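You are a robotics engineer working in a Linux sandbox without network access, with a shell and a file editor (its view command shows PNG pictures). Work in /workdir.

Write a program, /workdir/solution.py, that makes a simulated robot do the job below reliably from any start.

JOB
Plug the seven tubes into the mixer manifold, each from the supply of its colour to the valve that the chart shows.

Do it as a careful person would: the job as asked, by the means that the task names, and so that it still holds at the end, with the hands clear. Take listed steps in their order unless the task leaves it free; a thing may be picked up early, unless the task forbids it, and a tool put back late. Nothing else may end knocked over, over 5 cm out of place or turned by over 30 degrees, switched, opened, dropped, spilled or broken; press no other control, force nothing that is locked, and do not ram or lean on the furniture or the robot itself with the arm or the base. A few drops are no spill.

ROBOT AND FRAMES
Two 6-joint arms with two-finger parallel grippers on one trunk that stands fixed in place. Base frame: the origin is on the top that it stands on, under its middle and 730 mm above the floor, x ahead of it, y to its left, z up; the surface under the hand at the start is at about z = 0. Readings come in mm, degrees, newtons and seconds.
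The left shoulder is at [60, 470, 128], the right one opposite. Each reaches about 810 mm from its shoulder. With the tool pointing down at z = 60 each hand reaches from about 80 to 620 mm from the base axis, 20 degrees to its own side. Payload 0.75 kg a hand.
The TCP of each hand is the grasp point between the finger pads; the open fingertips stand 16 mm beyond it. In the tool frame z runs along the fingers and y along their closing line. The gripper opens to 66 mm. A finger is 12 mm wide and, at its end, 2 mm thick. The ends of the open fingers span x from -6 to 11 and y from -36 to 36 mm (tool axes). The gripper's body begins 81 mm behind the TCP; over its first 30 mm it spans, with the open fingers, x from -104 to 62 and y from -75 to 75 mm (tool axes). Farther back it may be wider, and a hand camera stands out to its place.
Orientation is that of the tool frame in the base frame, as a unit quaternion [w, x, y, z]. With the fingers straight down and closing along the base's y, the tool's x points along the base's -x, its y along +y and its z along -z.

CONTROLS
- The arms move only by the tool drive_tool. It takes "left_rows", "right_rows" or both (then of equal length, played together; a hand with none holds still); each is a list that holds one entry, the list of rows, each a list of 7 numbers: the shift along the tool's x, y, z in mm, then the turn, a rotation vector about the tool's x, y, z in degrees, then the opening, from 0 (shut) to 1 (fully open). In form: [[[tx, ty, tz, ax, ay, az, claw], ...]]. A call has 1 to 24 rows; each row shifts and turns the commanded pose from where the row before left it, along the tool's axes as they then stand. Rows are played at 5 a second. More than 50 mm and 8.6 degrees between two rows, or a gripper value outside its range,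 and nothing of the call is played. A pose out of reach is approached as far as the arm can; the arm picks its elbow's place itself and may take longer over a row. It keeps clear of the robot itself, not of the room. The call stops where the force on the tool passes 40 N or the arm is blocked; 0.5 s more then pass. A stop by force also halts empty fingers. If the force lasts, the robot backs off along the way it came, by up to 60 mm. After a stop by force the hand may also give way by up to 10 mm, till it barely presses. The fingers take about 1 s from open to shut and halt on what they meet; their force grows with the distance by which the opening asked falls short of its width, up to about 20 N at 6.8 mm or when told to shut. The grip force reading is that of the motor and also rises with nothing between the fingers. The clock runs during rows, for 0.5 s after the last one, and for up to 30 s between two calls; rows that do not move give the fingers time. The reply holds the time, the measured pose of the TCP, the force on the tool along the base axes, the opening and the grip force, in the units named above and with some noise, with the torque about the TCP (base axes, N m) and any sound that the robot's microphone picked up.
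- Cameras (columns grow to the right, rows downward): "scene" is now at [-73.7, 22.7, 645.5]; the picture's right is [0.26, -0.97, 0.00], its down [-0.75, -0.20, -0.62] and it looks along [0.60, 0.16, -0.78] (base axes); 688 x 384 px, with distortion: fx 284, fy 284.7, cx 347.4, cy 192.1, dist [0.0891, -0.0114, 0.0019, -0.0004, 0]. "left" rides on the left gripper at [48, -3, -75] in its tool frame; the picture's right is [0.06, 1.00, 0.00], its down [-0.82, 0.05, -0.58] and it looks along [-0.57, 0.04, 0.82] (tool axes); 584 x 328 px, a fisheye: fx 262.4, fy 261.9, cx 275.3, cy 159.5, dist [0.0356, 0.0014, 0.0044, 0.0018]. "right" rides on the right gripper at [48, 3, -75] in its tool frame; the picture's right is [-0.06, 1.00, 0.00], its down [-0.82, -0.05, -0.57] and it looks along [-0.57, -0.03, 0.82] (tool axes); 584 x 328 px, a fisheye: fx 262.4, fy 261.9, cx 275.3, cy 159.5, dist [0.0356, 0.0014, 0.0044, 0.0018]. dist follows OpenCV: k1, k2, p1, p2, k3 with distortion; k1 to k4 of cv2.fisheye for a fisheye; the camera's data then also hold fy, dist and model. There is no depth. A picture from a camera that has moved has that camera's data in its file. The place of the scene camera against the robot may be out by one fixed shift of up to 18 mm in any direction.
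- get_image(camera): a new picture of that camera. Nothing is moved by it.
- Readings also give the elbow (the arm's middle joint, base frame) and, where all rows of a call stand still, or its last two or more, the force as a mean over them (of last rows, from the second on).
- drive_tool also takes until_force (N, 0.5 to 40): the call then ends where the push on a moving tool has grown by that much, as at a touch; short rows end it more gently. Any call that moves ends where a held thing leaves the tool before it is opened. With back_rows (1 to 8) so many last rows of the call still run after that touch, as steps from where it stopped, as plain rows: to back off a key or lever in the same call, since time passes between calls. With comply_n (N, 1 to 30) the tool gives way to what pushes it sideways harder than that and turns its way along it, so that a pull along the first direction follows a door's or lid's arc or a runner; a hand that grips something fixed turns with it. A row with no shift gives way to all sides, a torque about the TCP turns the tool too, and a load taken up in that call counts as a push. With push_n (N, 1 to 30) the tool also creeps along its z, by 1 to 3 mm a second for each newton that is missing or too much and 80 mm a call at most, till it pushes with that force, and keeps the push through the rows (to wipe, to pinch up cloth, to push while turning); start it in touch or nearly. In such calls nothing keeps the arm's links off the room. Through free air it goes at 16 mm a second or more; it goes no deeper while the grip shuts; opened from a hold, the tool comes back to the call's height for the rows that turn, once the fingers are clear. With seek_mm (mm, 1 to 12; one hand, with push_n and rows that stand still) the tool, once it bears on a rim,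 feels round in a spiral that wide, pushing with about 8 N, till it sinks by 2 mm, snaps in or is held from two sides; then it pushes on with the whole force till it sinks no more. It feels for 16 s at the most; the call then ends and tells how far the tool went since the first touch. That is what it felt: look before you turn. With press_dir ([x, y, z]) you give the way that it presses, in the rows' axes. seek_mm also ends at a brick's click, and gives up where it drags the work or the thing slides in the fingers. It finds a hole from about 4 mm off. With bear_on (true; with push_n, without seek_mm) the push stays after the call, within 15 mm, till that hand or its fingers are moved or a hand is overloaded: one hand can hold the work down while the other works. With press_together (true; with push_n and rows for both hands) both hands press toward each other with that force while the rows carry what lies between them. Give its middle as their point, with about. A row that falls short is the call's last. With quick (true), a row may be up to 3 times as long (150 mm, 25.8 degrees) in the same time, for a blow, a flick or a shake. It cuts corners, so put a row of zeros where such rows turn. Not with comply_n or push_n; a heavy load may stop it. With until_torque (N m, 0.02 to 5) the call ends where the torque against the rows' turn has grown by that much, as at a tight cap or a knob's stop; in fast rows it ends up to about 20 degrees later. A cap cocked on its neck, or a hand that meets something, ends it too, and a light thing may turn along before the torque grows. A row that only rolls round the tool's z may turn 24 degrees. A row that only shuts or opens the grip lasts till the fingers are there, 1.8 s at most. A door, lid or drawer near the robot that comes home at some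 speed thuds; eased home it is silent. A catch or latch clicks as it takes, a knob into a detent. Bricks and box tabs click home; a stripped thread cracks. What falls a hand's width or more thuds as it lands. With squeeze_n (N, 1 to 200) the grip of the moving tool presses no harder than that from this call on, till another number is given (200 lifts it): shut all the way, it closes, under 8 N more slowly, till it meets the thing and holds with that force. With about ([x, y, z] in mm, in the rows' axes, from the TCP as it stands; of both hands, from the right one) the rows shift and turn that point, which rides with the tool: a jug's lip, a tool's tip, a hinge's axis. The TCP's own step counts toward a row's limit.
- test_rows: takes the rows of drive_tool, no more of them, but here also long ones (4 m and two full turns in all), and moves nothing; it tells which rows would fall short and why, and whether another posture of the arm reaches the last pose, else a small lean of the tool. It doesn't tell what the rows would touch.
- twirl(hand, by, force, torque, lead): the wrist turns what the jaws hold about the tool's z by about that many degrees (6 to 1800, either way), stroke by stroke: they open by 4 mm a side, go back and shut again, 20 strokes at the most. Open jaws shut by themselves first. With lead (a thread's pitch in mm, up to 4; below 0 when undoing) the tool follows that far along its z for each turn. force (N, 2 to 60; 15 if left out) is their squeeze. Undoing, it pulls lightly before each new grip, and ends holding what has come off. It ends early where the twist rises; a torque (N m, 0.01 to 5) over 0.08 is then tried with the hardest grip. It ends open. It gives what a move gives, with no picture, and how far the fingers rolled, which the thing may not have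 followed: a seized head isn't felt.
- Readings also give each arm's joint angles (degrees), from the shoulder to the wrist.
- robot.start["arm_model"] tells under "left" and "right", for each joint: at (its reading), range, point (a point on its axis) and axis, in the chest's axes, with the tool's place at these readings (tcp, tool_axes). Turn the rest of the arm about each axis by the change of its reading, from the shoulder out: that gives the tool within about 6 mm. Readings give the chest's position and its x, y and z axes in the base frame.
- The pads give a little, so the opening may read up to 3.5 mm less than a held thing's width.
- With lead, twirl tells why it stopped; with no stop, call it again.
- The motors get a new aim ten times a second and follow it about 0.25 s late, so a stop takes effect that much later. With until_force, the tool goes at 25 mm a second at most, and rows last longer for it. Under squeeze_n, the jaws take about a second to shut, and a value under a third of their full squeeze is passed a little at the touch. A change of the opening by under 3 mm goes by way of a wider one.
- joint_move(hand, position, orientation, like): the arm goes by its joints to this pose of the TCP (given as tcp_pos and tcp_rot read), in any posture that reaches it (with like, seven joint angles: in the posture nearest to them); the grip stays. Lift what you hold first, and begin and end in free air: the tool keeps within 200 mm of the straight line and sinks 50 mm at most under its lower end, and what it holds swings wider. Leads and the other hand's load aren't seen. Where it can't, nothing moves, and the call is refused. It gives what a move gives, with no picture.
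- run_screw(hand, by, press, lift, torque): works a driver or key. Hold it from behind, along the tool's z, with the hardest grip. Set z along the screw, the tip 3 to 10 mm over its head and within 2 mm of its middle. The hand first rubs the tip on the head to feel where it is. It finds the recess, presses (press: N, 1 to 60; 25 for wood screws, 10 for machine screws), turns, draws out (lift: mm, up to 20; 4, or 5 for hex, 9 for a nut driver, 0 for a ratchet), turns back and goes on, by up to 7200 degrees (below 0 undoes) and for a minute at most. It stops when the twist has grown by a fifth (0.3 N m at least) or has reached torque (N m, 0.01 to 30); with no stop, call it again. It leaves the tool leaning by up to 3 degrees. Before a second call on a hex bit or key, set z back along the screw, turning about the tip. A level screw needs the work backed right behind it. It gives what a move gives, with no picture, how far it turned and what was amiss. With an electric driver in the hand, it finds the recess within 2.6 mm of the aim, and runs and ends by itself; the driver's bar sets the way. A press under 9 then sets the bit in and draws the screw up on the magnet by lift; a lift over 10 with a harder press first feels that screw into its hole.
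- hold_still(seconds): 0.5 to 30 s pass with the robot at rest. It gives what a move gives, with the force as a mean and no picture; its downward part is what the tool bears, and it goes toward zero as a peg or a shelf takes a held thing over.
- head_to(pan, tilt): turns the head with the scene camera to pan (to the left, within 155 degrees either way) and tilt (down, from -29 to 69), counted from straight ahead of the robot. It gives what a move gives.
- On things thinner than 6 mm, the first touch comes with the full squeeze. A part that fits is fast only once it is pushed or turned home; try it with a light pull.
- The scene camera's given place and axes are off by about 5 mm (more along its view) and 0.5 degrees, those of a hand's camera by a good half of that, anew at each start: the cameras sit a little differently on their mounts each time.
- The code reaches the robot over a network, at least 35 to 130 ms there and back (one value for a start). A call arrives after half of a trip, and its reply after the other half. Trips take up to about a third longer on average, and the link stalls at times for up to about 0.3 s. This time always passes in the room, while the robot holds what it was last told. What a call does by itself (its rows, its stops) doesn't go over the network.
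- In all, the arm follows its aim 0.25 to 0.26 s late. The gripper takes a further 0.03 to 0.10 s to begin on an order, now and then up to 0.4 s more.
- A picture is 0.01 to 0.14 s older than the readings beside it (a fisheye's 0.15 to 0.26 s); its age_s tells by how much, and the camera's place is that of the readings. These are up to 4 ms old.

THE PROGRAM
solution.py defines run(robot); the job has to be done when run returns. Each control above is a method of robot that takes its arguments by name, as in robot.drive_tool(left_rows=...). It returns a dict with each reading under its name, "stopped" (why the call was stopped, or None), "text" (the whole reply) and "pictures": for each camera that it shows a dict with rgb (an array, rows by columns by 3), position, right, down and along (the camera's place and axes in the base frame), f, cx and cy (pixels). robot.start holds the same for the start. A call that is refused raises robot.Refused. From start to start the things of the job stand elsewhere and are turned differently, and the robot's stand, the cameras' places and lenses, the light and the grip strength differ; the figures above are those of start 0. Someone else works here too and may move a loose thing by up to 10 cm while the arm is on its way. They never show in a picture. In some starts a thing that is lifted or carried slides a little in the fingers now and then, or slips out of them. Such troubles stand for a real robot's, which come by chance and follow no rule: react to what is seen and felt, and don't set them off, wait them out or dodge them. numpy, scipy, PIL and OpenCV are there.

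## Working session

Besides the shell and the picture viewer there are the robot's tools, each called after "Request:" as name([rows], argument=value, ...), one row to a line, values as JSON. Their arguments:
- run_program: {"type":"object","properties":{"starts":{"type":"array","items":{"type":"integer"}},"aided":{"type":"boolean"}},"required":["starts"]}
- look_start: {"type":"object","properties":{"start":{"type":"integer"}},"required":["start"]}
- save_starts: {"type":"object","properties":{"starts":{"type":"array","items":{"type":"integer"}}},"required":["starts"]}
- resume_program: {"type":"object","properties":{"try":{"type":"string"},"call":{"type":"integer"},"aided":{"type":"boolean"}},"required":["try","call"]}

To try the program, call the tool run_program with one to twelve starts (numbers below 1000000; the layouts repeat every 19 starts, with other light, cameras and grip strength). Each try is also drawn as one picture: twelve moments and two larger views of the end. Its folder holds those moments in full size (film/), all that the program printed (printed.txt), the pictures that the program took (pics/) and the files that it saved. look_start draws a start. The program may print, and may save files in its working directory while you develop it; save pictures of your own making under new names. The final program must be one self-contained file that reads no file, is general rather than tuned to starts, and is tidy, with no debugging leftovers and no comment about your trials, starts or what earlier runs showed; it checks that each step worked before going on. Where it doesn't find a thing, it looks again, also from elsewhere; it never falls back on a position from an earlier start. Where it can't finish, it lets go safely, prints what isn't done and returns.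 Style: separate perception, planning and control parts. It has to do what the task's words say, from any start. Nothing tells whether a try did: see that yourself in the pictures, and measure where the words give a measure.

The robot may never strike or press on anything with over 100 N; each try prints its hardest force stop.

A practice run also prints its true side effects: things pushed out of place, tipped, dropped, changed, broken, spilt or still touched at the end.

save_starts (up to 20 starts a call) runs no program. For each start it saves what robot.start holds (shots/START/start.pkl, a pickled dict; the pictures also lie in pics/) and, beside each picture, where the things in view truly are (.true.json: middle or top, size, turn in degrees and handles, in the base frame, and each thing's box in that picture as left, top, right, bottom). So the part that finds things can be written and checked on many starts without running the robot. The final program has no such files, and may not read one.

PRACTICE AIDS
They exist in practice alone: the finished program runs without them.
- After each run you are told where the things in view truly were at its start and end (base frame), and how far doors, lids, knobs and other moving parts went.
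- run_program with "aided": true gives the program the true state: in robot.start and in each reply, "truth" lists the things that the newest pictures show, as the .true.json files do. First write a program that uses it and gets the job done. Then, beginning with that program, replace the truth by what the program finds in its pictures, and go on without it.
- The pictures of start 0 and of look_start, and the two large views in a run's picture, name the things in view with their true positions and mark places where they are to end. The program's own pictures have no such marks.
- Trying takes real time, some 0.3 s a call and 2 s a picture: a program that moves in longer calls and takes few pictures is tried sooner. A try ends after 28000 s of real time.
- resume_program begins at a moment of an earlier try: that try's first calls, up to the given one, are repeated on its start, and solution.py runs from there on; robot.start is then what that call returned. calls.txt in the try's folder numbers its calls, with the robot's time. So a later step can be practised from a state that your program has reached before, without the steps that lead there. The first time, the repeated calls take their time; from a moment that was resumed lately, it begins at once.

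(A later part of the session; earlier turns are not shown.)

```bash
cd /workdir && cat src/60_job.py
```

```text
class Job:
    def __init__(self, robot):
        self.robot, self.room = robot, Room()
        self.left, self.right = (Arm(robot, side, self.room) for side in ("left", "right"))
        self.scene_fix = Pose(np.zeros(3), np.eye(3))
        self.bounds = None

    # ---- Getting to know the bench ----

    def park(self, arm):
        rest = Pose(np.array([280.0, 480, 330] if arm is self.left else [190.0, -330, 300]), upright_axes(180))
        if length(arm.goal.p - rest.p) < 15:
            return
        if self.room.chart is None:
            arm.move(Pose(np.array([arm.goal.p[0], max(arm.goal.p[1], rest.p[1]), rest.p[2]]), arm.goal.R), rest)
        else:
            arm.travel(rest)

    def scene(self):
        view = View(self.robot.get_image(camera="scene")["pictures"]["scene"])
        view.pose = self.scene_fix * view.pose
        return view

    def prepare(self):
        room = self.room
        self.park(self.right)
        self.park(self.left)
        for pan, tilt in ((20, 53), (10, 48), (32, 48), (-10, 53)):
            self.robot.head_to(pan=pan, tilt=tilt)
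            self.robot.hold_still(seconds=0.5)
            view = self.scene()
            manifold, chart = find_manifold(view), read_chart(view)
            if manifold and chart:
                break
        else:
            raise Setback("the manifold and its chart were not found")
        room.supplies, room.valves = name_colours(ring_colours(view, manifold)[SUPPLY]), chart[1]
        room.manifold, room.chart = Pose(level(manifold.p, MANIFOLD_HEIGHT), manifold.R), chart[0]
        self.calibrate_arms()
        R = turn(Z, bearing(room.manifold.R[:, 0]) - bearing(manifold.R[:, 0]))
        self.scene_fix = Pose(room.manifold.p - R @ manifold.p, R)
        view.pose = self.scene_fix * view.pose
        room.chart = (read_chart(view) or chart)[0]

    def calibrate_arms(self):
        arms = self.left, self.right
        turns = waist_offsets([arm.model.shoulder for arm in arms], [self.calibrate_left(), self.calibrate_right()])
        for arm, angle in zip(arms, turns):
            arm.correct(arm.offsets + arm.model.sense * angle * np.eye(6)[0])
        self.room.manifold = self.room.manifold.swung(self.left.model.shoulder, turns[0])

    def calibrate_left(self):
        front, side = (grip_axes(-Z, heading(angle), 42) for angle in (180, 90))
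        views = [((-60, 0, 150), upright_axes(180)), ((0, -60, 110), upright_axes(-100)), ((36, 90, 70), side),
                 ((36, -40, 60), side), ((10, 0, 100), upright_axes(20)), ((-36, -90, 60), front),
                 ((-36, 90, 60), front)]
        return self.calibrate(self.left, [Pose(self.room.manifold.p + p, R) for p, R in views], known=False)

    def calibrate_right(self):
        middle = self.room.manifold.p
        views = [((-40, -170, 250), -90), ((-20, -190, 170), -30), ((-110, -170, 160), -135),
                 ((-30, -170, 170), 180), ((-60, -130, 150), 140), ((-30, -190, 130), -90)]
        tools = [view_pose(self.right.mount, middle + eye, middle - 60 * Y, heading(top)) for eye, top in views]
        return self.calibrate(self.right, tools, known=True)

    def calibrate(self, arm, tools, known):
        """Finds where the arm truly is from how its camera sees the manifold; returns the manifold's pose."""
        room, mount, first, sightings = self.room, arm.mount, self.room.manifold, []
        if not known:
            first = Pose(first.p, turn(Z, bearing(first.R[:, 0])))
        for tool in tools:
            if arm.model.margin(tool) < 0:
                continue
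            arm.travel(tool)
            view = arm.look()
            seen = track_manifold(view, room.manifold, room.supplies, (), 21 if len(sightings) > 2 else 45)
            if seen:
                sightings.append((arm.model.joints(arm.reported), seen.inverse() * view.pose))
                offsets, arm.mount, manifold, misfits = calibrate(arm.model, mount, sightings, first, known)
                arm.correct(offsets)
                room.manifold = first if known else manifold
        if len(sightings) < 4 or np.median(misfits) > 2:
            raise Setback(f"the {arm.side} arm could not be measured against the manifold")
        self.park(arm)
        return manifold

    def sight_manifold(self, view, reach=6):
        room = self.room
        seen = track_manifold(view, room.manifold, room.supplies, room.plugged, reach)
        if seen:
            room.manifold = seen
        elif shifted_manifold(self.scene(), room.manifold):
            raise Setback("the manifold is not where it was")

    def overview(self):
        """A scene picture; if it shows that the manifold has moved, the left hand looks where to."""
        view = self.scene()
        moved = shifted_manifold(view, self.room.manifold)
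        if moved is None:
            return view
        self.room.move_manifold(moved)
        for close in self.look_at(self.left, moved.p, 240, [0]):
            self.sight_manifold(close, reach=21)
        self.park(self.left)
        return self.scene()

    def survey(self):
        """Finds the loose tubes in the scene picture."""
        room = self.room
        self.park(self.left)
        self.park(self.right)
        view = self.overview()
        found = [find_tube(view, colour, room.manifold, room.chart)
                 for colour in COLOURS if colour not in room.plugged.values()]
        tubes = {tube.colour: tube for tube in found if tube}
        room.courses.update({colour: tube.points for colour, tube in tubes.items()})
        if self.bounds is None:
            points = np.vstack(list(room.courses.values()))[:, :2]
            self.bounds = points.min(0) - 30, points.max(0) + 30
        return tubes

    def nearer_arm(self, point):
        return min(self.left, self.right, key=lambda arm: length(arm.model.shoulder - point))

    def look_at(self, arm, target, height, tops, lead=0.0):
        views, arm.opening = [], 66.0
        for tool in plan_views(self.room, arm, target, height, tops, lead):
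            arm.travel(tool)
            views.append(arm.look())
        return views

    def look_along(self, arm, frame):
        self.park(self.right if arm is self.left else self.left)
        return self.look_at(arm, frame.p, 260, bearing(frame.R[:, 0]) + np.array([0, 180]), lead=40)

    # ---- Laying a tube out ----

    def clear_manifold(self):
        """Takes away the loose tubes that lie on the manifold or under it."""
        for _ in range(12):
            tubes = self.survey()
            overlaps = {colour: tube.seen[self.room.footprint_distance(tube.points) < 2.5]
                        for colour, tube in tubes.items()}
            in_the_way = [colour for colour in tubes if len(overlaps[colour])]
            if not in_the_way:
                return
            self.attempt(self.shift, max(in_the_way, key=lambda colour: overlaps[colour].sum()), tubes)

    def lay_out(self, colour):
        """Brings the tube to the table in front of the manifold; returns its frame there."""
        for _ in range(6):
            tubes = self.survey()
            if colour not in tubes:
                raise Setback(f"the {colour} tube was not found")
            if lies_at(tubes[colour], plan_stage(self.room, colour)):
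                return tubes[colour].frame
            if place := self.shift(colour, tubes, aside=False):
                return place
        raise Setback(f"the {colour} tube could not be freed")

    def shift(self, colour, tubes, aside=True):
        """Lays the tube out, and returns that place, or aside; a tube that is not free is only freed."""
        room, tube = self.room, tubes[colour]
        arm = self.nearer_arm(tube.frame.p)
        views = self.look_along(arm, tube.frame)
        close = [other for other in tubes.values() if length(other.points[:, None] - tube.points).min() < 70]
        traced = {other.colour: trace_tube(views, other.colour, other.frame, room.manifold, room.chart) for other in close}
        tube = traced[colour]
        if tube is None:
            raise Setback(f"the {colour} tube is not where it was")
        room.courses.update({name: other.points for name, other in traced.items() if other})
        on_top = [name for name, other in traced.items() if other and name != colour and lies_on(other, tube)]
        if on_top:
            self.shift(on_top[0], {name: tubes[name] for name in tubes if name != colour})
        elif len(room.pinned_points(tube)):
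            self.pull_free(tube)
        elif aside:
            self.carry(arm, tube, plan_aside(room, tube, self.bounds))
        else:
            return self.carry(arm, tube, plan_stage(room, colour))
        return None

    def carry(self, arm, tube, place):
        (grip, up, over, release), overhang = plan_carry(self.room, arm.model, tube, place)
        with self.gripping(arm, TUBE_OPENING + 10) as way:
            self.take_tube(arm, tube, grip, TUBE_OPENING)
            way += [grip, up]
            arm.move(up, step=15)
            arm.travel(over, drooping_balls(grip, overhang), step=20)
            arm.move(release, step=12)
            if arm.width < 2:
                raise Setback(f"the {tube.colour} tube slipped out of the fingers")
            self.room.courses[tube.colour] = (release * grip.inverse())(tube.points)
        return place

    def pull_free(self, tube):
        """One hand holds the manifold down while the other swings the tube out from under it."""
        room = self.room
        end, pivot, aim, spot = plan_release(room, tube)
        holder, puller = (self.left, self.right) if room.manifold.local(spot)[1] > 0 else (self.right, self.left)
        press = plan_press(holder.model, spot)
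        grip, path = plan_swing(room, puller.model, tube, end, pivot, aim, press)
        self.stand_clear()
        with self.gripping(puller, PLUG_OPENING):
            self.take_tube(puller, tube, grip, PLUG_OPENING)
            holder.opening = 0.0
            holder.travel(press.backed(30))
            with self.gripping(holder, 0.0):
                holder.approach(press.shifted(4 * Z), step=5)
                holder.lower_to_touch(8)
                holder.follow([holder.goal], force=-14 * Z)
                puller.haul(path)
                puller.move(puller.pose)

    def take_tube(self, arm, tube, grip, opening):
        arm.opening = opening
        arm.travel(grip.backed(50))
        if not still_there(arm.look(), tube, grip(FINGERTIP)):
            raise Setback(f"the {tube.colour} tube has moved")
        arm.approach(grip.backed(18), step=12)
        arm.approach(grip.shifted(1.5 * Z), step=5)
        arm.lower_to_touch(4)
        if not 2 < arm.grip(1.0) < opening - 11:
            raise Setback(f"the fingers missed the {tube.colour} tube")
        del self.room.courses[tube.colour]

    @contextlib.contextmanager
    def gripping(self, arm, opening):
        """Ends with the hand open and drawn back; after a setback its load first goes back its way."""
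        way = []
        try:
            yield way
        except Setback:
            if way and arm.width > 2:
                with contextlib.suppress(Setback):
                    arm.move(*way[np.argmin([length(pose.p - arm.goal.p) for pose in way])::-1])
            raise
        finally:
            arm.grip(opening)
            arm.move(arm.goal.backed(50), step=12)

    # ---- Plugging ----

    def plug_supply(self, colour):
        arm, room = self.left, self.room
        place = self.lay_out(colour)
        views = self.look_along(arm, place)
        tube = trace_tube(views, colour, place, room.manifold, room.chart)
        if tube is None:
            raise Setback(f"the {colour} tube is not where it was laid")
        room.courses[colour] = tube.points
        plug = self.hover(colour, views, find_lying_plug(views, tube), Z, TABLE_GRIP)
        socket = room.socket_of(colour, SUPPLY)
        with self.gripping(arm, PLUG_OPENING) as way:
            held = self.take_plug(colour, plug, TABLE_GRIP)
            seat = room.seat(socket)
            side = plan_side(room, arm.model, colour, seat, held, range(45, 95, 5))
            way += [arm.goal, *plan_raise(arm.model, held, arm.goal * held, seat, side)]
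            arm.follow(way)
            self.insert(colour, held, socket, side)
        room.courses[colour] = bent_tube(seat, Pose(level(seat.p, 45) - 165 * X, plug_axes(-X - Z)))

    def plug_valve(self, colour):
        arm, room = self.left, self.room
        supply, socket = room.seat(room.socket_of(colour, SUPPLY)), room.socket_of(colour, VALVE)
        spot = spot_hanging_plug(self.overview(), colour, supply.p, room.manifold, room.chart)
        if spot is None:
            raise Setback(f"the free {colour} plug was not spotted")
        room.courses[colour] = bent_tube(supply, Pose(spot, plug_axes(unit(level(spot - supply.p)) - Z)))
        views = self.look_at(arm, spot, 190, bearing(supply.p - spot) + np.array([-40, 0, 40]))
        plug, score = find_hanging_plug(views, colour, supply.p, spot)
        if plug is None:
            raise Setback(f"the free {colour} plug was not found")
        room.courses[colour] = bent_tube(supply, plug)
        side = plan_hanging_grip(room, arm.model, colour, plug, supply)
        if side is None:
            raise Setback(f"the free {colour} plug is out of reach")
        plug = self.hover(colour, views, plug, side, AIR_GRIP)
        with self.gripping(arm, PLUG_OPENING) as way:
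            held = self.take_plug(colour, plug, AIR_GRIP)
            seat = room.seat(socket)
            side = plan_side(room, arm.model, colour, seat, held, (180, 170, 190, 200, 210, 220))
            way += [arm.goal, *plan_arch(arm.model, held, arm.goal * held, supply, seat, side)]
            arm.follow(way)
            self.insert(colour, held, socket, side)
        room.courses[colour] = bent_tube(supply, seat)

    def hover(self, colour, views, plug, side, grip):
        """Goes near a plug and returns its pose as seen from there, with x toward the hand."""
        arm = self.left
        tool = Pose(plug.p, plug_axes(plug.R[:, 2], side)) * grip
        arm.opening = PLUG_OPENING + 10
        arm.travel(tool.backed(70))
        arm.move(tool.backed(40), rest=1)
        view = arm.look()
        plug, _ = fit_plug(views + [view], colour, [plug], (1.5, 1.5, 1.5, 4, 4, 12))
        if plug_scores([view], colour, plug.p[None], plug.R[None], gap=1.0)[0] < 0.35:
            raise Setback(f"the {colour} plug has moved")
        return Pose(plug.p, plug_axes(plug.R[:, 2], side))

    def take_plug(self, colour, plug, grip):
        """Returns the plug's pose in the tool frame."""
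        arm, tool = self.left, plug * grip
        arm.opening = PLUG_OPENING
        arm.approach(tool.backed(10), step=8)
        arm.approach(tool, step=4)
        if not 11 < arm.grip(0.0) < 17:
            raise Setback(f"the fingers missed the {colour} plug")
        held = arm.pose.inverse() * plug
        return self.see_held(colour, Pose(held.p * [1, 0, 1], plug_axes(held.R[:, 2] * [1, 0, 1], -X)), [arm.look()])

    def see_held(self, colour, held, views):
        if self.left.width < 11:
            raise Setback(f"the {colour} plug slipped out of the fingers")
        return find_held_plug([view.riding(self.left.mount) for view in views], colour, held)[0]

    def insert(self, colour, held, socket, side):
        """Aims the held plug at the socket by eye, feels that it enters, and presses it home."""
        arm, room = self.left, self.room

        def tool_at(height, aside=0.0):
            seat = room.seat(socket)
            pin = seat.R[:, 2]
            middle = seat.p - (height + PIN_TIP - BODY_HALF) * pin + aside * heading(side)
            return Pose(middle, plug_axes(pin, heading(side))) * held.inverse()

        def tip_height():
            return room.manifold.local((arm.pose * held)(PIN_TIP * Z))[2]

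        def look():
            view = arm.look()
            self.sight_manifold(view)
            return self.see_held(colour, held, [view])

        def enter(aside):
            tip = held(PIN_TIP * Z)
            for height in (10, 6, 4, 3, 2.5):
                arm.approach(tool_at(height, aside), 3.1, tip)
                if height < 5 and length(level(arm.error(tip))) < 0.6:
                    break
            arm.approach(tool_at(-5, aside), 2.5, tip)

        def clicks_in(aside):
            for force in (2, 4, 6, 9, 12, 14, 16, 18, 20, 22):
                if tip_height() > -5.5 and arm.read("contact_force")[2] > 8.5:
                    return False
                if "snap" in arm.follow([tool_at(max(tip_height() - 3, -15), aside)], force=-force * Z):
                    return True
            return False

        arm.move(arm.goal)
        held = look()
        for aside in (0, 0, 2, -2, 0):
            arm.approach(tool_at(16), step=8)
            held = look()
            enter(aside)
            if clicks_in(aside):
                room.plugged[socket] = colour
                arm.move(arm.pose)
                return
            arm.move(tool_at(25), step=5)
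        raise Setback(f"the {colour} plug did not click in")

    # ---- The whole job ----

    def connect(self, colour):
        room = self.room
        for row, step in ((SUPPLY, self.plug_supply), (VALVE, self.plug_valve)):
            for _ in range(5):
                if room.socket_of(colour, row) in room.plugged:
                    break
                self.attempt(step, colour)
            if room.socket_of(colour, row) not in room.plugged:
                return

    def attempt(self, step, *arguments):
        try:
            step(*arguments)
        except (Setback, self.robot.Refused) as setback:
            print(f"Setback: {setback}.")
            self.stand_clear()

    def stand_clear(self):
        for arm in sorted((self.left, self.right), key=lambda arm: abs(arm.goal.p[1] - 100)):
            with contextlib.suppress(Setback, self.robot.Refused):
                self.park(arm)

    def inspect(self):
        """Counts as open again each socket whose hole can be seen."""
        room = self.room
        views = [self.overview(), *self.look_at(self.left, room.manifold(-70 * X), 250, [0])]
        contrasts = np.max([hole_contrasts(view, room.manifold) for view in views], axis=0)
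        room.plugged = {socket: colour for socket, colour in room.plugged.items() if contrasts[socket] < 0.5}

    def open_ends(self):
        room = self.room
        return [f"{colour} {name}" for colour in COLOURS for row, name in ((SUPPLY, "supply"), (VALVE, "valve"))
                if not room.plugged or room.socket_of(colour, row) not in room.plugged]

    def work(self):
        self.prepare()
        for _ in range(3):
            self.attempt(self.clear_manifold)
            for colour in self.room.supplies[::-1]:
                self.connect(colour)
            self.attempt(self.inspect)
            if not self.open_ends():
                break


def run(robot):
    job = Job(robot)
    job.attempt(job.work)
    job.stand_clear()
    open_ends = job.open_ends()
    print(f"Not done: {', '.join(open_ends)}." if open_ends else "All seven tubes are plugged in as the chart shows.")
```

```bash
cd /workdir && cat src/00_head.py src/30_kinematics.py src/32_room.py src/50_arm.py
```

```text
"""Plugs seven tubes into the mixer manifold as its chart shows.

Each tube is first laid out on the free table in front of the manifold. The left hand takes one
plug at a slant, so that its camera looks along the plug, and presses it into the supply; the
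other plug then hangs toward the robot, where it is taken in the same way and pressed into the
valve. Lengths are in mm and angles in degrees.
"""
import contextlib
import copy
import re
from dataclasses import dataclass
from functools import cached_property
from itertools import product

import cv2
import numpy as np
from scipy import ndimage
from scipy.optimize import least_squares, linear_sum_assignment
from scipy.spatial import cKDTree
from scipy.spatial.transform import Rotation

# ======================================================================================
# Geometry
# ======================================================================================

X, Y, Z = np.eye(3)


class Setback(Exception):
    """A step did not work; the job goes on from what is then seen."""


def unit(v):
    v = np.asarray(v, float)
    return v / np.maximum(np.linalg.norm(v, axis=-1, keepdims=True), 1e-9)


def turn(axis, degrees):
    return cv2.Rodrigues(unit(axis) * np.radians(degrees))[0]


def turn_by(vector):
    return Rotation.from_rotvec(vector, degrees=True).as_matrix()


def turn_vector(rotation):
    return Rotation.from_matrix(rotation).as_rotvec(degrees=True)


def heading(degrees):
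    a = np.radians(degrees)
    return np.stack([np.cos(a), np.sin(a), np.zeros_like(a)], -1)


def bearing(v):
    return np.degrees(np.arctan2(v[..., 1], v[..., 0]))


def wrap(degrees):
    return (degrees + 180.0) % 360.0 - 180.0


def angle_between(a, b):
    return np.degrees(np.arccos(np.clip(np.sum(unit(a) * unit(b), -1), -1, 1)))


def turn_onto(a, b):
    """The smallest rotation that takes direction a to direction b."""
    return turn(np.cross(a, b), angle_between(a, b))


def ramp(value, zero, one):
    return np.clip((value - zero) / (one - zero), 0, 1)


def length(v):
    return np.linalg.norm(v, axis=-1)


def level(v, z=0.0):
    return np.asarray(v, float) * [1, 1, 0] + z * Z


@dataclass
class Pose:
    p: np.ndarray
    R: np.ndarray

    def __call__(self, points):
        return np.asarray(points, float) @ self.R.T + self.p

    def __mul__(self, other):
        return Pose(self(other.p), self.R @ other.R)

    def inverse(self):
        return Pose(-self.R.T @ self.p, self.R.T)

    def local(self, points):
        return (np.asarray(points, float) - self.p) @ self.R

    def shifted(self, by):
        return Pose(self.p + by, self.R)

    def swung(self, pivot, degrees):
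        return Pose(pivot, turn(Z, degrees)) * self.shifted(-pivot)

    def backed(self, distance):
        return self.shifted(-distance * self.R[:, 2])


# ======================================================================================
# The things of the job
# ======================================================================================

# Manifold frame: origin in the middle of its top, x from the valves to the supplies.
SUPPLY, VALVE = 0, 1
SOCKETS = np.array([[[x, 38.0 * (3 - i), 0.0] for i in range(7)] for x in (36.0, -36.0)])
RING_RADIUS, HOLE_RADIUS = 14.1, 4.2
MANIFOLD_HEIGHT = 32.0
MANIFOLD_HALF = np.array([74.0, 139.0])

SIDE_WALL, BACK_WALL = 615.0, 680.0

# A finger as its camera sees it, in the tool frame, with y counted from the pad.
FINGER_OUTLINE = [(7.5, 0, 17), (17, 24, -33), (24, 27, -42), (24, 60, -72), (-9, 0, -72), (-7, 0, -25),
                  (-2.5, 0, 17)]
FINGERTIP = np.array([2.5, 0.0, 17.0])

# Chart frame: origin on the table under the fourth disc, x up the sheet.
DISCS = np.array([[[x, 51.0 * (3 - i), 0.0] for i in range(7)] for x in (221.0, 86.0)])
CHART_SLOPE, CHART_LENGTH, CHART_SIDES = 59.0, 310.0, (-186.0, 233.0)

# Colours relative to the grey of the table.
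PAINTS = {"brown": (0.63, 0.39, 0.27), "white": (1.27, 1.27, 1.25), "yellow": (1.25, 1.03, 0.22),
          "green": (0.40, 0.92, 0.48), "orange": (1.30, 0.65, 0.20), "blue": (0.28, 0.58, 1.10),
          "red": (1.15, 0.28, 0.26)}
COLOURS = list(PAINTS)

# A plug's frame: origin in the middle of its eight-sided body, z toward the pin, y across flats.
BODY_HALF, BODY_RADIUS, PIN_TIP, SLEEVE_END = 11.0, 7.5, 25.0, -19.0
TUBE_RADIUS, PLUG_SPACING = 3.0, 238.0
TUBE_OPENING, PLUG_OPENING = 20.0, 28.0


# ======================================================================================
# Planning
# ======================================================================================

class Kinematics:
    """A six-joint arm with a ball wrist, elbow up."""

    def __init__(self, start, side):
        model = start["arm_model"][side]
        point, at = np.array(model["point"], float), model["at"]
        self.shoulder = point[1] + np.round(start["chest position"])
        self.sense = np.sign(model["axis"][0][2])
        self.lengths = np.linalg.norm(np.diff([point[1], point[3], point[5], model["tcp"]], axis=0), axis=1)
        upper = turn(Z, -self.sense * at[0]) @ (point[3] - point[1])
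        self.crank = np.degrees(np.arctan2(upper[0], upper[2])) - at[1]
        self.limits = np.delete(model["range"], 2, axis=0)

    def pose(self, q):
        waist = turn(Z, self.sense * q[0])
        upper, fore = waist @ turn(Y, q[1] + self.crank), waist @ turn(Y, q[1] + q[2])
        R = fore @ turn(Z, self.sense * q[3]) @ turn(Y, q[4]) @ turn(Z, self.sense * q[5])
        return Pose(self.shoulder + self.lengths @ [upper[:, 2], fore[:, 2], R[:, 2]], R)

    def joints(self, pose):
        a, b, c = self.lengths
        wrist = pose.p - c * pose.R[:, 2] - self.shoulder
        d = np.clip(np.linalg.norm(wrist), 50, a + b - 0.01)
        slope = angle_between(wrist, Z)
        upper = slope - np.degrees(np.arccos((a * a + d * d - b * b) / (2 * a * d)))
        fore = slope + np.degrees(np.arccos((b * b + d * d - a * a) / (2 * b * d)))
        W = (turn(Z, bearing(wrist)) @ turn(Y, fore)).T @ pose.R
        return np.array([self.sense * bearing(wrist), upper - self.crank, fore - upper + self.crank,
                         self.sense * bearing(W[:, 2]), angle_between(W[:, 2], Z),
                         self.sense * bearing(W[2] * [-1, 1, 1])])

    def torques(self, q, force):
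        """The joint torques (N m) with which the tool exerts this force."""
        levers = [self.pose(q + 0.01 * joint).p - self.pose(q).p for joint in np.eye(6)]
        return np.dot(levers, force) / np.radians(0.01) / 1000

    def margin(self, pose):
        """Degrees left to a joint limit, a stretched or folded arm, a straight wrist or the wall."""
        q = self.joints(pose)
        elbow = self.shoulder + self.lengths[0] * np.sin(np.radians(q[1])) * heading(self.sense * q[0])
        wrist = pose.p - self.lengths[2] * pose.R[:, 2]
        return min((q - self.limits[:, 0]).min(), (self.limits[:, 1] - q).min(), q[2] - self.crank - 15, 162 - q[2],
                   q[4] - 10, (SIDE_WALL - 60 - elbow[1]) / 5, (length(level(wrist - self.shoulder)) - 60) / 3)


def grip_axes(pin, side, slant):
    """Tool axes for a plug whose pin points along pin, with the hand slanted toward side."""
    pin = unit(pin)
    side = unit(side - np.dot(side, pin) * pin)
    c, s = np.cos(np.radians(slant)), np.sin(np.radians(slant))
    z, x = c * pin - s * side, -s * pin - c * side
    return np.column_stack([x, np.cross(z, x), z])


def upright_axes(camera_bearing, lean=0.0):
    """Fingers down, the camera on the given side of them; they lean toward it by lean."""
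    return turn(Z, camera_bearing) @ turn(Y, -lean) @ np.diag([1.0, -1.0, -1.0])


def box_distance(points, low, high):
    beyond = np.maximum(np.asarray(low) - points, points - np.asarray(high))
    return length(np.maximum(beyond, 0)) + np.minimum(beyond.max(-1), 0)


def hand_balls(width):
    """Balls (x, y, z, radius in the tool frame) that fill the hand."""
    finger = np.array([(-0.5, 1, 15, 2), (5.5, 1, 15, 2), (2.5, 2, 6, 5), (2.5, 5, -4, 8), (3, 9, -18, 11),
                       (8, 14, -42, 17), (0, 22, -72, 21)]) + [0, width / 2, 0, 0]
    body = [(0, -28, -98, 30), (0, 28, -98, 30), (50, 0, -80, 16), (-82, 0, -108, 29), (-45, 0, -115, 24),
            (0, 0, -145, 36), (0, 0, -200, 42)]
    return np.vstack([finger, finger * [1, -1, 1, 1], body])


def tube_balls(points):
    """Balls along a tube, from pin to pin."""
    ends = [points[i] + np.outer([5, 10, 16, 22], unit(points[i] - points[j])) for i, j in ((0, 5), (-1, -6))]
    points = np.vstack([points, *ends])
    in_plug = length(points[:, None] - [end[0] for end in ends]).min(1) < 14
    return np.column_stack([points, np.where(in_plug, BODY_RADIUS, TUBE_RADIUS)])


def drooping_balls(grip, overhang):
    """Balls in the tool frame along a tube that hangs from the fingers to both sides."""
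    reach = np.linspace(-overhang, overhang, 13)[:, None]
    return np.insert(0.85 * (reach * unit(level(grip.R[:, 0])) - np.abs(reach) * Z) @ grip.R, 3, 10, axis=1)


def bent_tube(first, second):
    """The likely course of a tube between two plug poses."""
    t = np.linspace(0, 1, 100)[:, None]
    a, b = first(SLEEVE_END * Z), second(SLEEVE_END * Z)
    for handle in range(30, 160, 4):
        c, d = a - handle * first.R[:, 2], b - handle * second.R[:, 2]
        curve = (1 - t) ** 3 * a + 3 * t * (1 - t) * ((1 - t) * c + t * d) + t ** 3 * b
        if length(np.diff(curve, axis=0)).sum() > PLUG_SPACING + 2 * SLEEVE_END:
            break
    return np.vstack([np.linspace(first.p, a, 10), curve, np.linspace(b, second.p, 10)])


class Room:
    """What is known of the bench: the fixtures, and where each tube lies or is plugged."""

    LIMITS = np.array([(-60, -470, -1e3), (BACK_WALL, SIDE_WALL, 1e3)])

    def __init__(self):
        self.manifold = self.chart = None
        self.supplies, self.valves = [], []
        self.courses = {}
        self.plugged = {}

    def socket_of(self, colour, row):
        return row, (self.supplies, self.valves)[row].index(colour)

    def seat(self, socket):
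        """The pose of a plug that is home in the socket."""
        return self.manifold * Pose(SOCKETS[socket] + BODY_HALF * Z, plug_axes(-Z, X))

    def move_manifold(self, pose):
        shift, self.manifold = pose * self.manifold.inverse(), pose
        self.courses.update({colour: shift(self.courses[colour]) for colour in self.plugged.values()})

    def footprint_distance(self, points):
        return box_distance(self.manifold.local(points)[:, :2], -MANIFOLD_HALF, MANIFOLD_HALF)

    def pinned_points(self, tube):
        return tube.points[(self.footprint_distance(tube.points) < 2.5) & (tube.points[:, 2] < 12)]

    def solid_distance(self, points):
        half = np.append(MANIFOLD_HALF, 0)
        distances = [
            -box_distance(points, *self.LIMITS),
            box_distance(self.manifold.local(points), -half - 80 * Z, half),
            box_distance(self.chart.local(points), (-100, CHART_SIDES[0], -200), (CHART_LENGTH, CHART_SIDES[1], 5)),
            length(points[..., :2]) - 50,
            box_distance(np.abs(points), (0, 365, -50), (165, 575, 80))]
        return np.min(distances, axis=0)

    def tube_distance(self, points, skip=()):
        balls = [tube_balls(course) for colour, course in self.courses.items() if colour not in skip]
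        if not balls:
            return np.full(np.shape(points)[:-1], 1e3)
        balls = np.vstack(balls)
        distance, nearest = cKDTree(balls[:, :3]).query(points)
        return distance - balls[nearest, 3]

    def clearances(self, tools, balls, skip=()):
        """For each tool pose, the distance of the hand's balls from solid things and from tubes."""
        centres, radii = np.array([tool(balls[:, :3]) for tool in tools]), balls[:, 3]
        above = np.where(radii > 15, centres[..., 2], 1e3)
        return ((np.minimum(self.solid_distance(centres), above) - radii).min(1),
                (self.tube_distance(centres, skip) - radii).min(1))


def direct_path(model, start, goal, step=30.0):
    """Poses that swing evenly round the shoulder, with the wrist's joints turning evenly too."""
    q0, q1 = model.joints(start), model.joints(goal)
    ends = np.array([start.p, goal.p]) - level(model.shoulder)
    polar = np.column_stack([length(level(ends)), bearing(ends), ends[:, 2]])
    count = int(max(length(goal.p - start.p) / step, np.abs(q1 - q0).max() / 12)) + 1
    while True:
        path = [Pose(level(model.shoulder + radius * heading(angle), z), model.pose(q).R)
                for (radius, angle, z), q in zip(np.linspace(*polar, count + 1), np.linspace(q0, q1, count + 1))]
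        swing = max(length(turn_vector(a.R.T @ b.R)) for a, b in zip(path, path[1:])) / min(7.5, step / 2)
        if swing <= 1:
            return path[1:]
        count = int(count * swing) + 1


def path_through(model, stops, step=30.0):
    legs = [(a, b) for a, b in zip(stops, stops[1:]) if not (np.allclose(a.p, b.p) and np.allclose(a.R, b.R))]
    return [pose for a, b in legs for pose in direct_path(model, a, b, step)] or stops[-1:]


def detours(room, model, start, goal):
    """Lists of stops between two poses, from the shortest way to the widest."""
    def upright(pose):
        out = level(pose.p - model.shoulder)
        return Pose(pose.p + max(320 - length(out), 0) * unit(out), turn_onto(pose.R[:, 2], -Z) @ pose.R)

    outer = max(room.manifold.local([start.p, goal.p])[:, 1], key=abs)
    corner = room.manifold(np.append((MANIFOLD_HALF + 70) * [-1, np.sign(outer)], 0))
    lifted = [[Pose(level(end.p, max(end.p[2], top)), end.R) for end in (start, goal)] for top in range(20, 330, 50)]
    yield from lifted
    for a, b in lifted:
        across = direct_path(model, a, b)
        middle = across[len(across) // 2]
        inward = 70 * unit(level(room.manifold(-150 * X) - middle.p))
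        yield from ([a, Pose(level(corner, max(a.p[2], b.p[2])), middle.R), b], [a, upright(middle), b], [a], [b],
                    [a, a.shifted(inward), b.shifted(inward), b], [upright(a), b], [a, upright(b)],
                    [upright(a), upright(b)])


def plan_route(room, model, start, goal, balls, step):
    """The first path that keeps the hand clear, or else the one that comes nearest to it."""
    need = np.minimum(np.min(room.clearances([start, goal], balls), axis=0) - 3, 25)
    least = min(model.margin(start) - 2, 0)
    routes = []
    for stops in detours(room, model, start, goal):
        if min(map(model.margin, stops)) < least:
            continue
        path = path_through(model, [start, *stops, goal], step)
        places = np.array([pose.p for pose in path])
        wanted = np.min([need[i] + 0.15 * length(places - end.p) for i, end in enumerate((start, goal))], axis=0)
        clearances = room.clearances(path, balls)
        if clearances[0].min() < min(*need, 0) - 10 or min(map(model.margin, path)) < least:
            continue
        solid, loose = clearances - np.minimum(wanted, 25)
        slack = min(solid.min(), 0.5 * loose.min())
        if slack >= 0:
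            return path
        routes.append((slack, path))
    if not routes:
        raise Setback("the arm has no free way")
    return max(routes, key=lambda route: route[0] - 0.03 * len(route[1]))[1]


# ======================================================================================
# Control
# ======================================================================================

class Arm:
    """Drives one arm to true poses, making up for its joints' offsets, sag and friction."""

    # Degrees by which a joint's command must lead: for weight, for friction, and for each N m.
    SAG = np.array([0.0, -0.5, 0.0, 0.3, 0.0, -0.1])
    PLAY = np.array([0.08, 0.7, 0.45, 0.2, 0.3, 0.15])
    GIVE = np.array([0.55, 0.2, 0.26, 0.7, 0.7, 0.0])

    def __init__(self, robot, side, room):
        self.robot, self.side, self.room = robot, side, room
        self.model = Kinematics(robot.start, side)
        self.reading = robot.start
        self.offsets, self.sense, self.trim = np.zeros(6), np.zeros(6), np.zeros(3)
        self.aim = self.goal = self.reported
        self.opening = min(self.width, 66.0)
        self.mount = self.reported.inverse() * View(self.picture()).pose

    def read(self, name):
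        return np.array(self.reading[f"{self.side}_{name}"], float)

    @property
    def reported(self):
        return Pose(self.read("tcp_pos"), Rotation.from_quat(np.roll(self.read("tcp_rot"), -1)).as_matrix())

    @property
    def pose(self):
        return self.model.pose(self.model.joints(self.reported) + self.offsets)

    @property
    def width(self):
        return float(self.read("width"))

    def correct(self, offsets):
        self.goal = self.model.pose(self.model.joints(self.goal) + offsets - self.offsets)
        self.offsets = offsets

    def picture(self):
        return self.robot.get_image(camera=self.side)["pictures"][self.side]

    def look(self):
        view = View(self.picture())
        view.pose = self.pose * self.mount
        view.hide_fingers(self.pose, self.width)
        return view

    def play(self, aims):
        """Commands these poses, one a row; returns what was heard meanwhile."""
        steps = [self.aim]
        for aim in aims:
            last = steps[-1]
            swing = turn_vector(last.R.T @ aim.R)
            count = int(max(length(aim.p - last.p) / 48, length(swing) / 8.4)) + 1
            steps += [Pose(last.p + t * (aim.p - last.p), last.R @ turn_by(t * swing))
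                      for t in np.arange(1, count + 1) / count]
        heard = []
        for first in range(0, len(steps) - 1, 24):
            part = steps[first:first + 25]
            rows = [[*a.local(b.p).round(6).tolist(), *turn_vector(a.R.T @ b.R).round(6).tolist(), self.opening / 66.0]
                    for a, b in zip(part, part[1:])]
            self.reading = self.robot.drive_tool(**{f"{self.side}_rows": [rows]})
            self.aim = part[-1]
            heard += re.findall(r"heard: (.*)", self.reading["text"])
            if self.reading["stopped"] or "out of reach" in self.reading["text"]:
                why = self.reading["stopped"] or "out of reach"
                self.restart()
                raise Setback(f"the {self.side} arm fell short: {why}")
        return " ".join(heard)

    def restart(self):
        """After a move that fell short, commands count from where the tool has got to."""
        self.aim, self.goal, self.trim = self.reported, self.pose, np.zeros(3)
        place, axes, joints = (self.read(name).tolist() for name in ("tcp_pos", "tcp_rot", "joint angles"))
        with contextlib.suppress(self.robot.Refused):
            self.reading = self.robot.joint_move(hand=self.side, position=place, orientation=axes, like=joints)

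    def follow(self, path, rest=0, force=None):
        aims, before = [], self.model.joints(self.goal.shifted(self.trim))
        for pose in path:
            q = self.model.joints(pose.shifted(self.trim))
            self.sense = np.clip(self.sense + (q - before) / 0.05, -1, 1)
            command = q - self.offsets + self.SAG + self.PLAY * self.sense
            if force is not None:
                command += self.GIVE * self.model.torques(q, force)
            aims.append(self.model.pose(np.clip(command, *(self.model.limits + [1, -1]).T)))
            before = q
        self.goal = path[-1]
        return self.play(aims + aims[-1:] * rest)

    def move(self, *stops, step=30.0, rest=0):
        return self.follow(path_through(self.model, [self.goal, *stops], step), rest)

    def travel(self, goal, load=(), step=30.0):
        """Goes to goal by a free way; load is the balls of what the hand carries."""
        self.trim = np.zeros(3)
        balls = np.vstack([hand_balls(max(self.width, self.opening)), *load])
        self.follow(plan_route(self.room, self.model, self.goal, goal, balls, step), rest=1)

    def error(self, point=(0, 0, 0)):
        return self.pose(point) - self.goal(point)

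    def approach(self, goal, step, point=(0, 0, 0)):
        """Moves on from free air, making up for how far this point of the tool is off now."""
        error = 0.8 * self.error(point)
        self.trim, self.goal = self.trim - error, self.goal.shifted(error)
        return self.move(goal, step=step)

    def lower_to_touch(self, most):
        for _ in range(most):
            if self.read("contact_force")[2] < 5:
                self.move(self.goal.shifted(-Z))

    def haul(self, path):
        """Follows a path against a load, pulling ever harder while the tool lags, up to about 30 N."""
        force = np.zeros(3)
        for pose in path + path[-1:] * 4:
            lag = pose.p - self.pose.p
            most = force @ unit(lag) + (3 if length(self.read("contact_force")) < 29 else -2)
            force = np.clip(2 * (length(lag) - 12), 0, np.clip(most, 3, 28)) * unit(lag)
            self.follow([pose.shifted(-max(length(lag) - 8, 0) * unit(lag))], force=force)

    def grip(self, opening):
        self.opening = opening
        self.play([self.aim] * 2)
        return self.width
```

```bash
cd /workdir && cat dev/lib.py dev/b4.sh dev/p4.sh dev/build.sh; ls dev runs | head -80; cat dev/dbg.py dev/x1.py; ls dev/x4.py && cat dev/x4.py
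```

```text
import glob,pickle,sys,os,json
for _f in sorted(glob.glob('/workdir/src/*.py')): exec(compile(open(_f).read(),_f,'exec'))
sys.path.append('/workdir/dev')
from mont import mont
np.set_printoptions(precision=2,suppress=True,linewidth=200)
def shot(s): return pickle.load(open(f'/workdir/shots/{s}/start.pkl','rb'))
def up(rgb,k): return cv2.resize(np.ascontiguousarray(rgb[:,:,::-1]),None,fx=k,fy=k,interpolation=cv2.INTER_CUBIC)
def dots(im,uv,k,col=(255,0,255),r=1,off=(0,0)):
    for u in uv.reshape(-1,2):
        if np.all(np.abs(u)<5000): cv2.circle(im,tuple(int(v) for v in np.round((u-off+.5)*k-.5)),r,col,-1)
def rays(v,uv):
    uv=np.asarray(uv,float).reshape(-1,1,2); K=np.array([[v.focal[0],0,v.centre[0]],[0,v.focal[1],v.centre[1]],[0,0,1]])
    n=(cv2.fisheye.undistortPoints(uv,K,v.dist[:4]) if v.fisheye else cv2.undistortPoints(uv,K,v.dist)).reshape(-1,2)
    return unit(np.c_[n,np.ones(len(n))])@v.pose.R.T
def tcp(r,side='left'): return Pose(np.array(r[side+'_tcp_pos'],float),Rotation.from_quat(np.roll(r[side+'_tcp_rot'],-1)).as_matrix())
def calviews(s):
    """calibrated views of run 010"""
    K,x,N=pickle.load(open('/workdir/dev/sol.pkl','rb'))[s]; M=pickle.load(open('/workdir/dev/cal.pkl','rb'))[s][0]
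    Mt=Pose(M.p+[x[0],x[1],x[15]],turn_by([x[16],x[17],x[2]])@M.R)
    L=pickle.load(open(f'/workdir/runs/010_start{s}/log.pkl','rb')); V=[]
    for tag,r,p in L[1:]:
        v=View(p['pictures']['left']); T=K.pose(K.joints(tcp(r))+x[3:9]); v.pose=T*Pose(x[9:12],turn_by(x[12:15]))*N; v.hide_fingers(T,66); v.truth=p.get('truth'); V.append(v)
    sc=View(L[0][2]['pictures']['scene']); F=find_manifold(sc); sc.pose.p+=Mt.p-F.p; sc.truth=L[0][2].get('truth')
    return Mt,sc,V
class Log:
    def __init__(s,run):
        s.dir=sorted(glob.glob(f'/workdir/runs/{run}'))[-1]; s.d=pickle.load(open(s.dir+'/log.pkl','rb')); s.name=os.path.basename(s.dir)
    def view(s,i):
        d=s.d['views'][i]; v=View.__new__(View); v.rgb=cv2.imdecode(d['png'],1); v.pose=Pose(*d['pose']); v.id=i
        for k in('focal','centre','dist','fisheye','truth','n','where','width'): setattr(v,k,d[k])
        v.clear=np.pad(np.ones(np.array(v.rgb.shape[:2])-4,np.float32),2)
        if d['tool']: v.tool=Pose(*d['tool']); v.hide_fingers(v.tool,d['width'])
        return v
    def un(s,x):
        if isinstance(x,tuple):
            if x[0]=='view':
                v=s.view(x[1]); v.pose=Pose(x[2],x[3]); return v.riding(v.pose) if x[4] else v
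            if x[0]=='room':
                r=Room(); vars(r).update(s.un(x[1])); return r
            return Pose(*x[1:]) if x[0]=='pose' else Tube(*x[1:])
        if isinstance(x,list): return [s.un(y) for y in x]
        if isinstance(x,dict): return {k:s.un(y) for k,y in x.items()}
        return x
    def calls(s,name,colour=None,ns=None):
        for nm,n,a,r in s.d['calls']:
            if nm==name and (colour is None or a[1]==colour) and (ns is None or n in ns): yield n,s.un(a),s.un(r)
def draw_plug(v,plug,half=45,k=3,col=(255,0,255),others=()):
    c=np.round(v.project(plug.p)).astype(int); im=up(cv2.getRectSubPix(v.rgb,(2*half+1,2*half+1),tuple(map(float,c))),k)
    for pl,cc in [(plug,col)]+[(o,(255,255,0)) for o in others]:
        p,al,f1,f2,_,sh=PLUG_EDGES[:6]; e=pl.local(v.pose.p)-p; f=((e*f1).sum(1)>0).astype(int)+((e*f2).sum(1)>0); m=(f==1)|((f==2)&(sh>0))
        dots(im,v.project(pl(p[m])),k,cc,1,c-half)
    return im

def draw_held(v,plug,half=40,k=4):
    c=np.round(v.project(plug.p)).astype(int); im=up(cv2.getRectSubPix(v.rgb,(2*half+1,2*half+1),tuple(map(float,c))),k)
    dots(im,v.project(plug(HELD_EDGES[0])),k,(255,255,0),1,c-half); return im
def rooms():
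    for s,(a,b,c,d) in pickle.load(open('/workdir/dev/rooms.pkl','rb')).items():
        r=Room(); r.manifold=Pose(a,b); r.chart=Pose(c,d); r.supplies=COLOURS; r.valves=['white','green','brown','yellow','blue','red','orange']; yield s,r
cd /workdir; bash dev/build.sh dev/dbg.py dev/x1.py dev/x4.py; sed -i 's/for _ in range(12):/for _ in range(%s):/' solution.py; sed -i "s/range(%s)/range(${1:-4})/" solution.py
cd /workdir; n=$(ls runs | tail -1 | cut -c1-3); python3 dev/scenes.py 4 $(ls runs | grep ^$n | sed "s/$/:${S:-0}:-1/"); for d in runs/${n}_*; do echo == $d; grep -v -e track_man -e ' cal ' -e '^Setback' -e lies_on -e plan_carry $d/printed.txt | tr -s ' ' | tr -d "'" | sed 's/SETBACK \[[a-z_, ]*\]//;s/ err \[[^]]*\]//' | cut -c1-170 | awk -v k=${1:-3} '($3!="l" && $3!="r") || NR%k==0'; done
#!/bin/bash
# build.sh [extra files...] : src + extras -> solution.py
cd /workdir; cat src/*.py "$@" > solution.py; python3 -m py_compile solution.py && wc -l solution.py
dev:
at.py
b4.sh
base0.py
build.sh
c1.py
cal.pkl
cam0.py
dbg.py
e1.py
e2.py
e3.py
e4.py
e5.py
e6.py
e7.py
ed.py
ex0.py
ins.py
kin0.py
last.sh
lib.py
mock.py
mock.sh
mock2.py
mont.py
moves.py
p4.sh
rooms.pkl
rooms.py
scenes.py
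show.py
sol.pkl
sum.sh
t1.py
t10.py
t11.py
t12.py
t13.py
t14.py
t15.py
t16.py
t2.py
t3.py
t4.py
t5.py
t6.py
t7.py
t8.py
t9.py
x1.py
x2.py
x3.py
x4.py

runs:
002_start1
003_start0
004_start0
005_start0
006_start0
007_start0
008_start0
009_start0
010_start0
010_start1
010_start2
010_start3
010_start5
010_start6
010_start7
010_start8
011_start0
012_start0
013_start0
014_start0
014_start1
014_start3
014_start5
015_start0


# ---- development only ----
import pickle, time, traceback, functools
np.set_printoptions(precision=1, suppress=True, linewidth=200)
DBG = dict(views=[], moves=[], calls=[], truth=[], t=0)
def _wrap(owner, name, after):
    f = owner[name] if isinstance(owner, dict) else getattr(owner, name)
    def g(*a, **k):
        r = f(*a, **k); after(r, *a, **k); return r
    if isinstance(owner, dict): owner[name] = g
    else: setattr(owner, name, g)
class Tap:
    def __init__(s, robot): s.r = robot; s.start = robot.start; s.Refused = robot.Refused; s.n = 0
    def __getattr__(s, name):
        def g(**k):
            r = getattr(s.r, name)(**k); s.n += 1; DBG['n'] = s.n
            DBG['truth'] = r.get('truth', []); DBG['t'] = r.get('time', DBG['t'])
            for l in r['text'].split('\n'):
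                if l.startswith('heard'): say(l)
            return r
        return g
def say(*a): print('[%d %.0f]' % (DBG.get('n', 0), DBG['t']), *a)
def _view(v, owner):
    v.id = len(DBG['views']); arm = isinstance(owner, Arm)
    DBG['views'].append(dict(png=cv2.imencode('.png', v.rgb)[1], pose=(v.pose.p, v.pose.R), focal=v.focal, centre=v.centre, dist=v.dist, fisheye=v.fisheye,
        tool=(owner.pose.p, owner.pose.R) if arm else None, width=owner.width if arm else None, truth=DBG['truth'], n=DBG['n'], where=[f.name for f in traceback.extract_stack() if f.name not in ('g', '_view')][-3:]))
def _plain(x):
    if isinstance(x, View): return ('view', x.id, x.pose.p, x.pose.R, bool(x.clear.all()))
    if isinstance(x, Pose): return ('pose', x.p, x.R)
    if isinstance(x, Tube): return ('tube', x.colour, x.points, x.seen)
    if isinstance(x, Room): return ('room', _plain(vars(x)))
    if isinstance(x, (list, tuple)): return [_plain(y) for y in x]
    if isinstance(x, dict): return {k: _plain(y) for k, y in x.items()}
    return None if callable(x) or isinstance(x, Kinematics) else x
def _true(colour, plug):
    P = [t for t in DBG['truth'] if t['name'] == colour + ' plug']
    if not P or plug is None: return ''
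    t = min(P, key=lambda t: length(t['centre'] - plug.p))
    return 'err %s tilt %.0f/%s' % (plug(3 * Z) - t['centre'], angle_between(plug.R[:, 2], -Z), t.get('tilt'))
def _rec(name, show=None):
    def after(r, *a, **k):
        DBG['calls'].append((name, DBG['n'], _plain(a), _plain(r)))
        m = show and show(r, *a)
        if m is not None and m is not False: say(name, m)
    if name in globals(): _wrap(globals(), name, after)
def _ids(vs): return [v.id for v in vs]
_wrap(Arm, 'look', _view); _wrap(Job, 'scene', _view)
def _move(r, arm, aims):
    DBG['moves'].append((arm.side, DBG['n'], arm.model.joints(arm.aim), arm.model.joints(arm.reported), arm.model.joints(arm.goal) - arm.offsets, arm.sense.copy(), arm.trim.copy(),
                         arm.read('contact_force'), arm.read('ft_torque'), arm.width, arm.pose.p - arm.goal.p))
    if VERBOSE and any(f.name in VERBOSE for f in traceback.extract_stack()): say('  ', arm.side[0], arm.goal.p, 'err', arm.pose.p - arm.goal.p, 'F', arm.read('contact_force'), 'w', arm.width, 'o', np.array(arm.reading[('left' if arm.side=='right' else 'right')+'_contact_force']))
_wrap(Arm, 'play', _move)
_rec('fit_plug', lambda r, v, c, *a: not v[0].clear.all() and not any(f.name == 'find_hanging_plug' for f in traceback.extract_stack()) and '%s %s %s pin %s score %.2f %s' % (_ids(v), c, r[0].p, r[0].R[:, 2] * 10, r[1], '' if v[0].clear.all() else _true(c, r[0])))
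_rec('find_held_plug', lambda r, v, c, g: '%s %s %s slant %.1f score %.2f %s' % (_ids(v), c, r[0].p, angle_between(r[0].R[:, 2], Z), r[1], _true(c, DBG['job'].left.pose * r[0])))
_rec('find_hanging_plug', lambda r, v, c, s, *a: r[0] and 'az %.0f dist %.0f z %.0f score %.2f %s' % (bearing(r[0].p - s) % 360, length(level(r[0].p - s)), r[0].p[2], r[1], _true(c, r[0])))
_rec('track_manifold', lambda r, v, g, *a: (v.id, r and '%s %s' % (r.p - g.p, turn_vector(r.R @ g.R.T))))
_rec('trace_tube')
_rec('plan_release', lambda r, room, t: '%s end %s pivot %s aim %.0f spot %s M %s %.0f' % (t.colour, *r, room.manifold.p, bearing(room.manifold.R[:, 0])))
_rec('plan_swing', lambda r, *a: 'grip %s z %s end %s' % (r[0].p, r[0].R[:, 2] * 10, r[1][-1].p))
_rec('lies_on', lambda r, a, b: (a.colour, b.colour, bool(r)))
_rec('plan_carry', lambda r, room, m, t, p: r and '%s grip %s z %s release %s over %d' % (t.colour, r[0][0].p, r[0][0].R[:, 2] * 10, r[0][3].p, r[1]))
_wrap(globals(), 'calibrate', lambda r, m, mt, s, *a: len(s) > 4 and say('cal', r[0], r[1].p, r[2].p, r[3]))
VERBOSE = False
def debugged(body):
    def run(robot):
        t0 = time.time()
        try:
            body(Tap(robot))
        except Exception as e:
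            say([(f.name, f.lineno) for f in traceback.extract_tb(e.__traceback__) if f.name != 'g'][2:], repr(e))
        finally:
            DBG.pop('job', None); pickle.dump(DBG, open('log.pkl', 'wb'))
        say('real', time.time() - t0); print(' ' * 3000)
    return run
VERBOSE=()
_init=Setback.__init__
def _si(s,*a):
    _init(s,*a); say('SETBACK',[f.name for f in traceback.extract_stack() if f.name not in('g','_si')][-4:],*a, DBG['job'].left.read('joint angles') if 'job' in DBG else '')
Setback.__init__=_si
_wrap(Job,'__init__',lambda r,job,*a: DBG.update(job=job))
_rec('hole_contrasts', lambda r,*a: round(float(r.max()),2))
_run=run
@debugged
def run(robot):
    _run(robot); DBG['job'].scene()
dev/x4.py
VERBOSE=('haul',)
@debugged
def run(robot):
    job=DBG['job']=Job(robot); job.prepare(); job.attempt(job.clear_manifold); job.survey()
```

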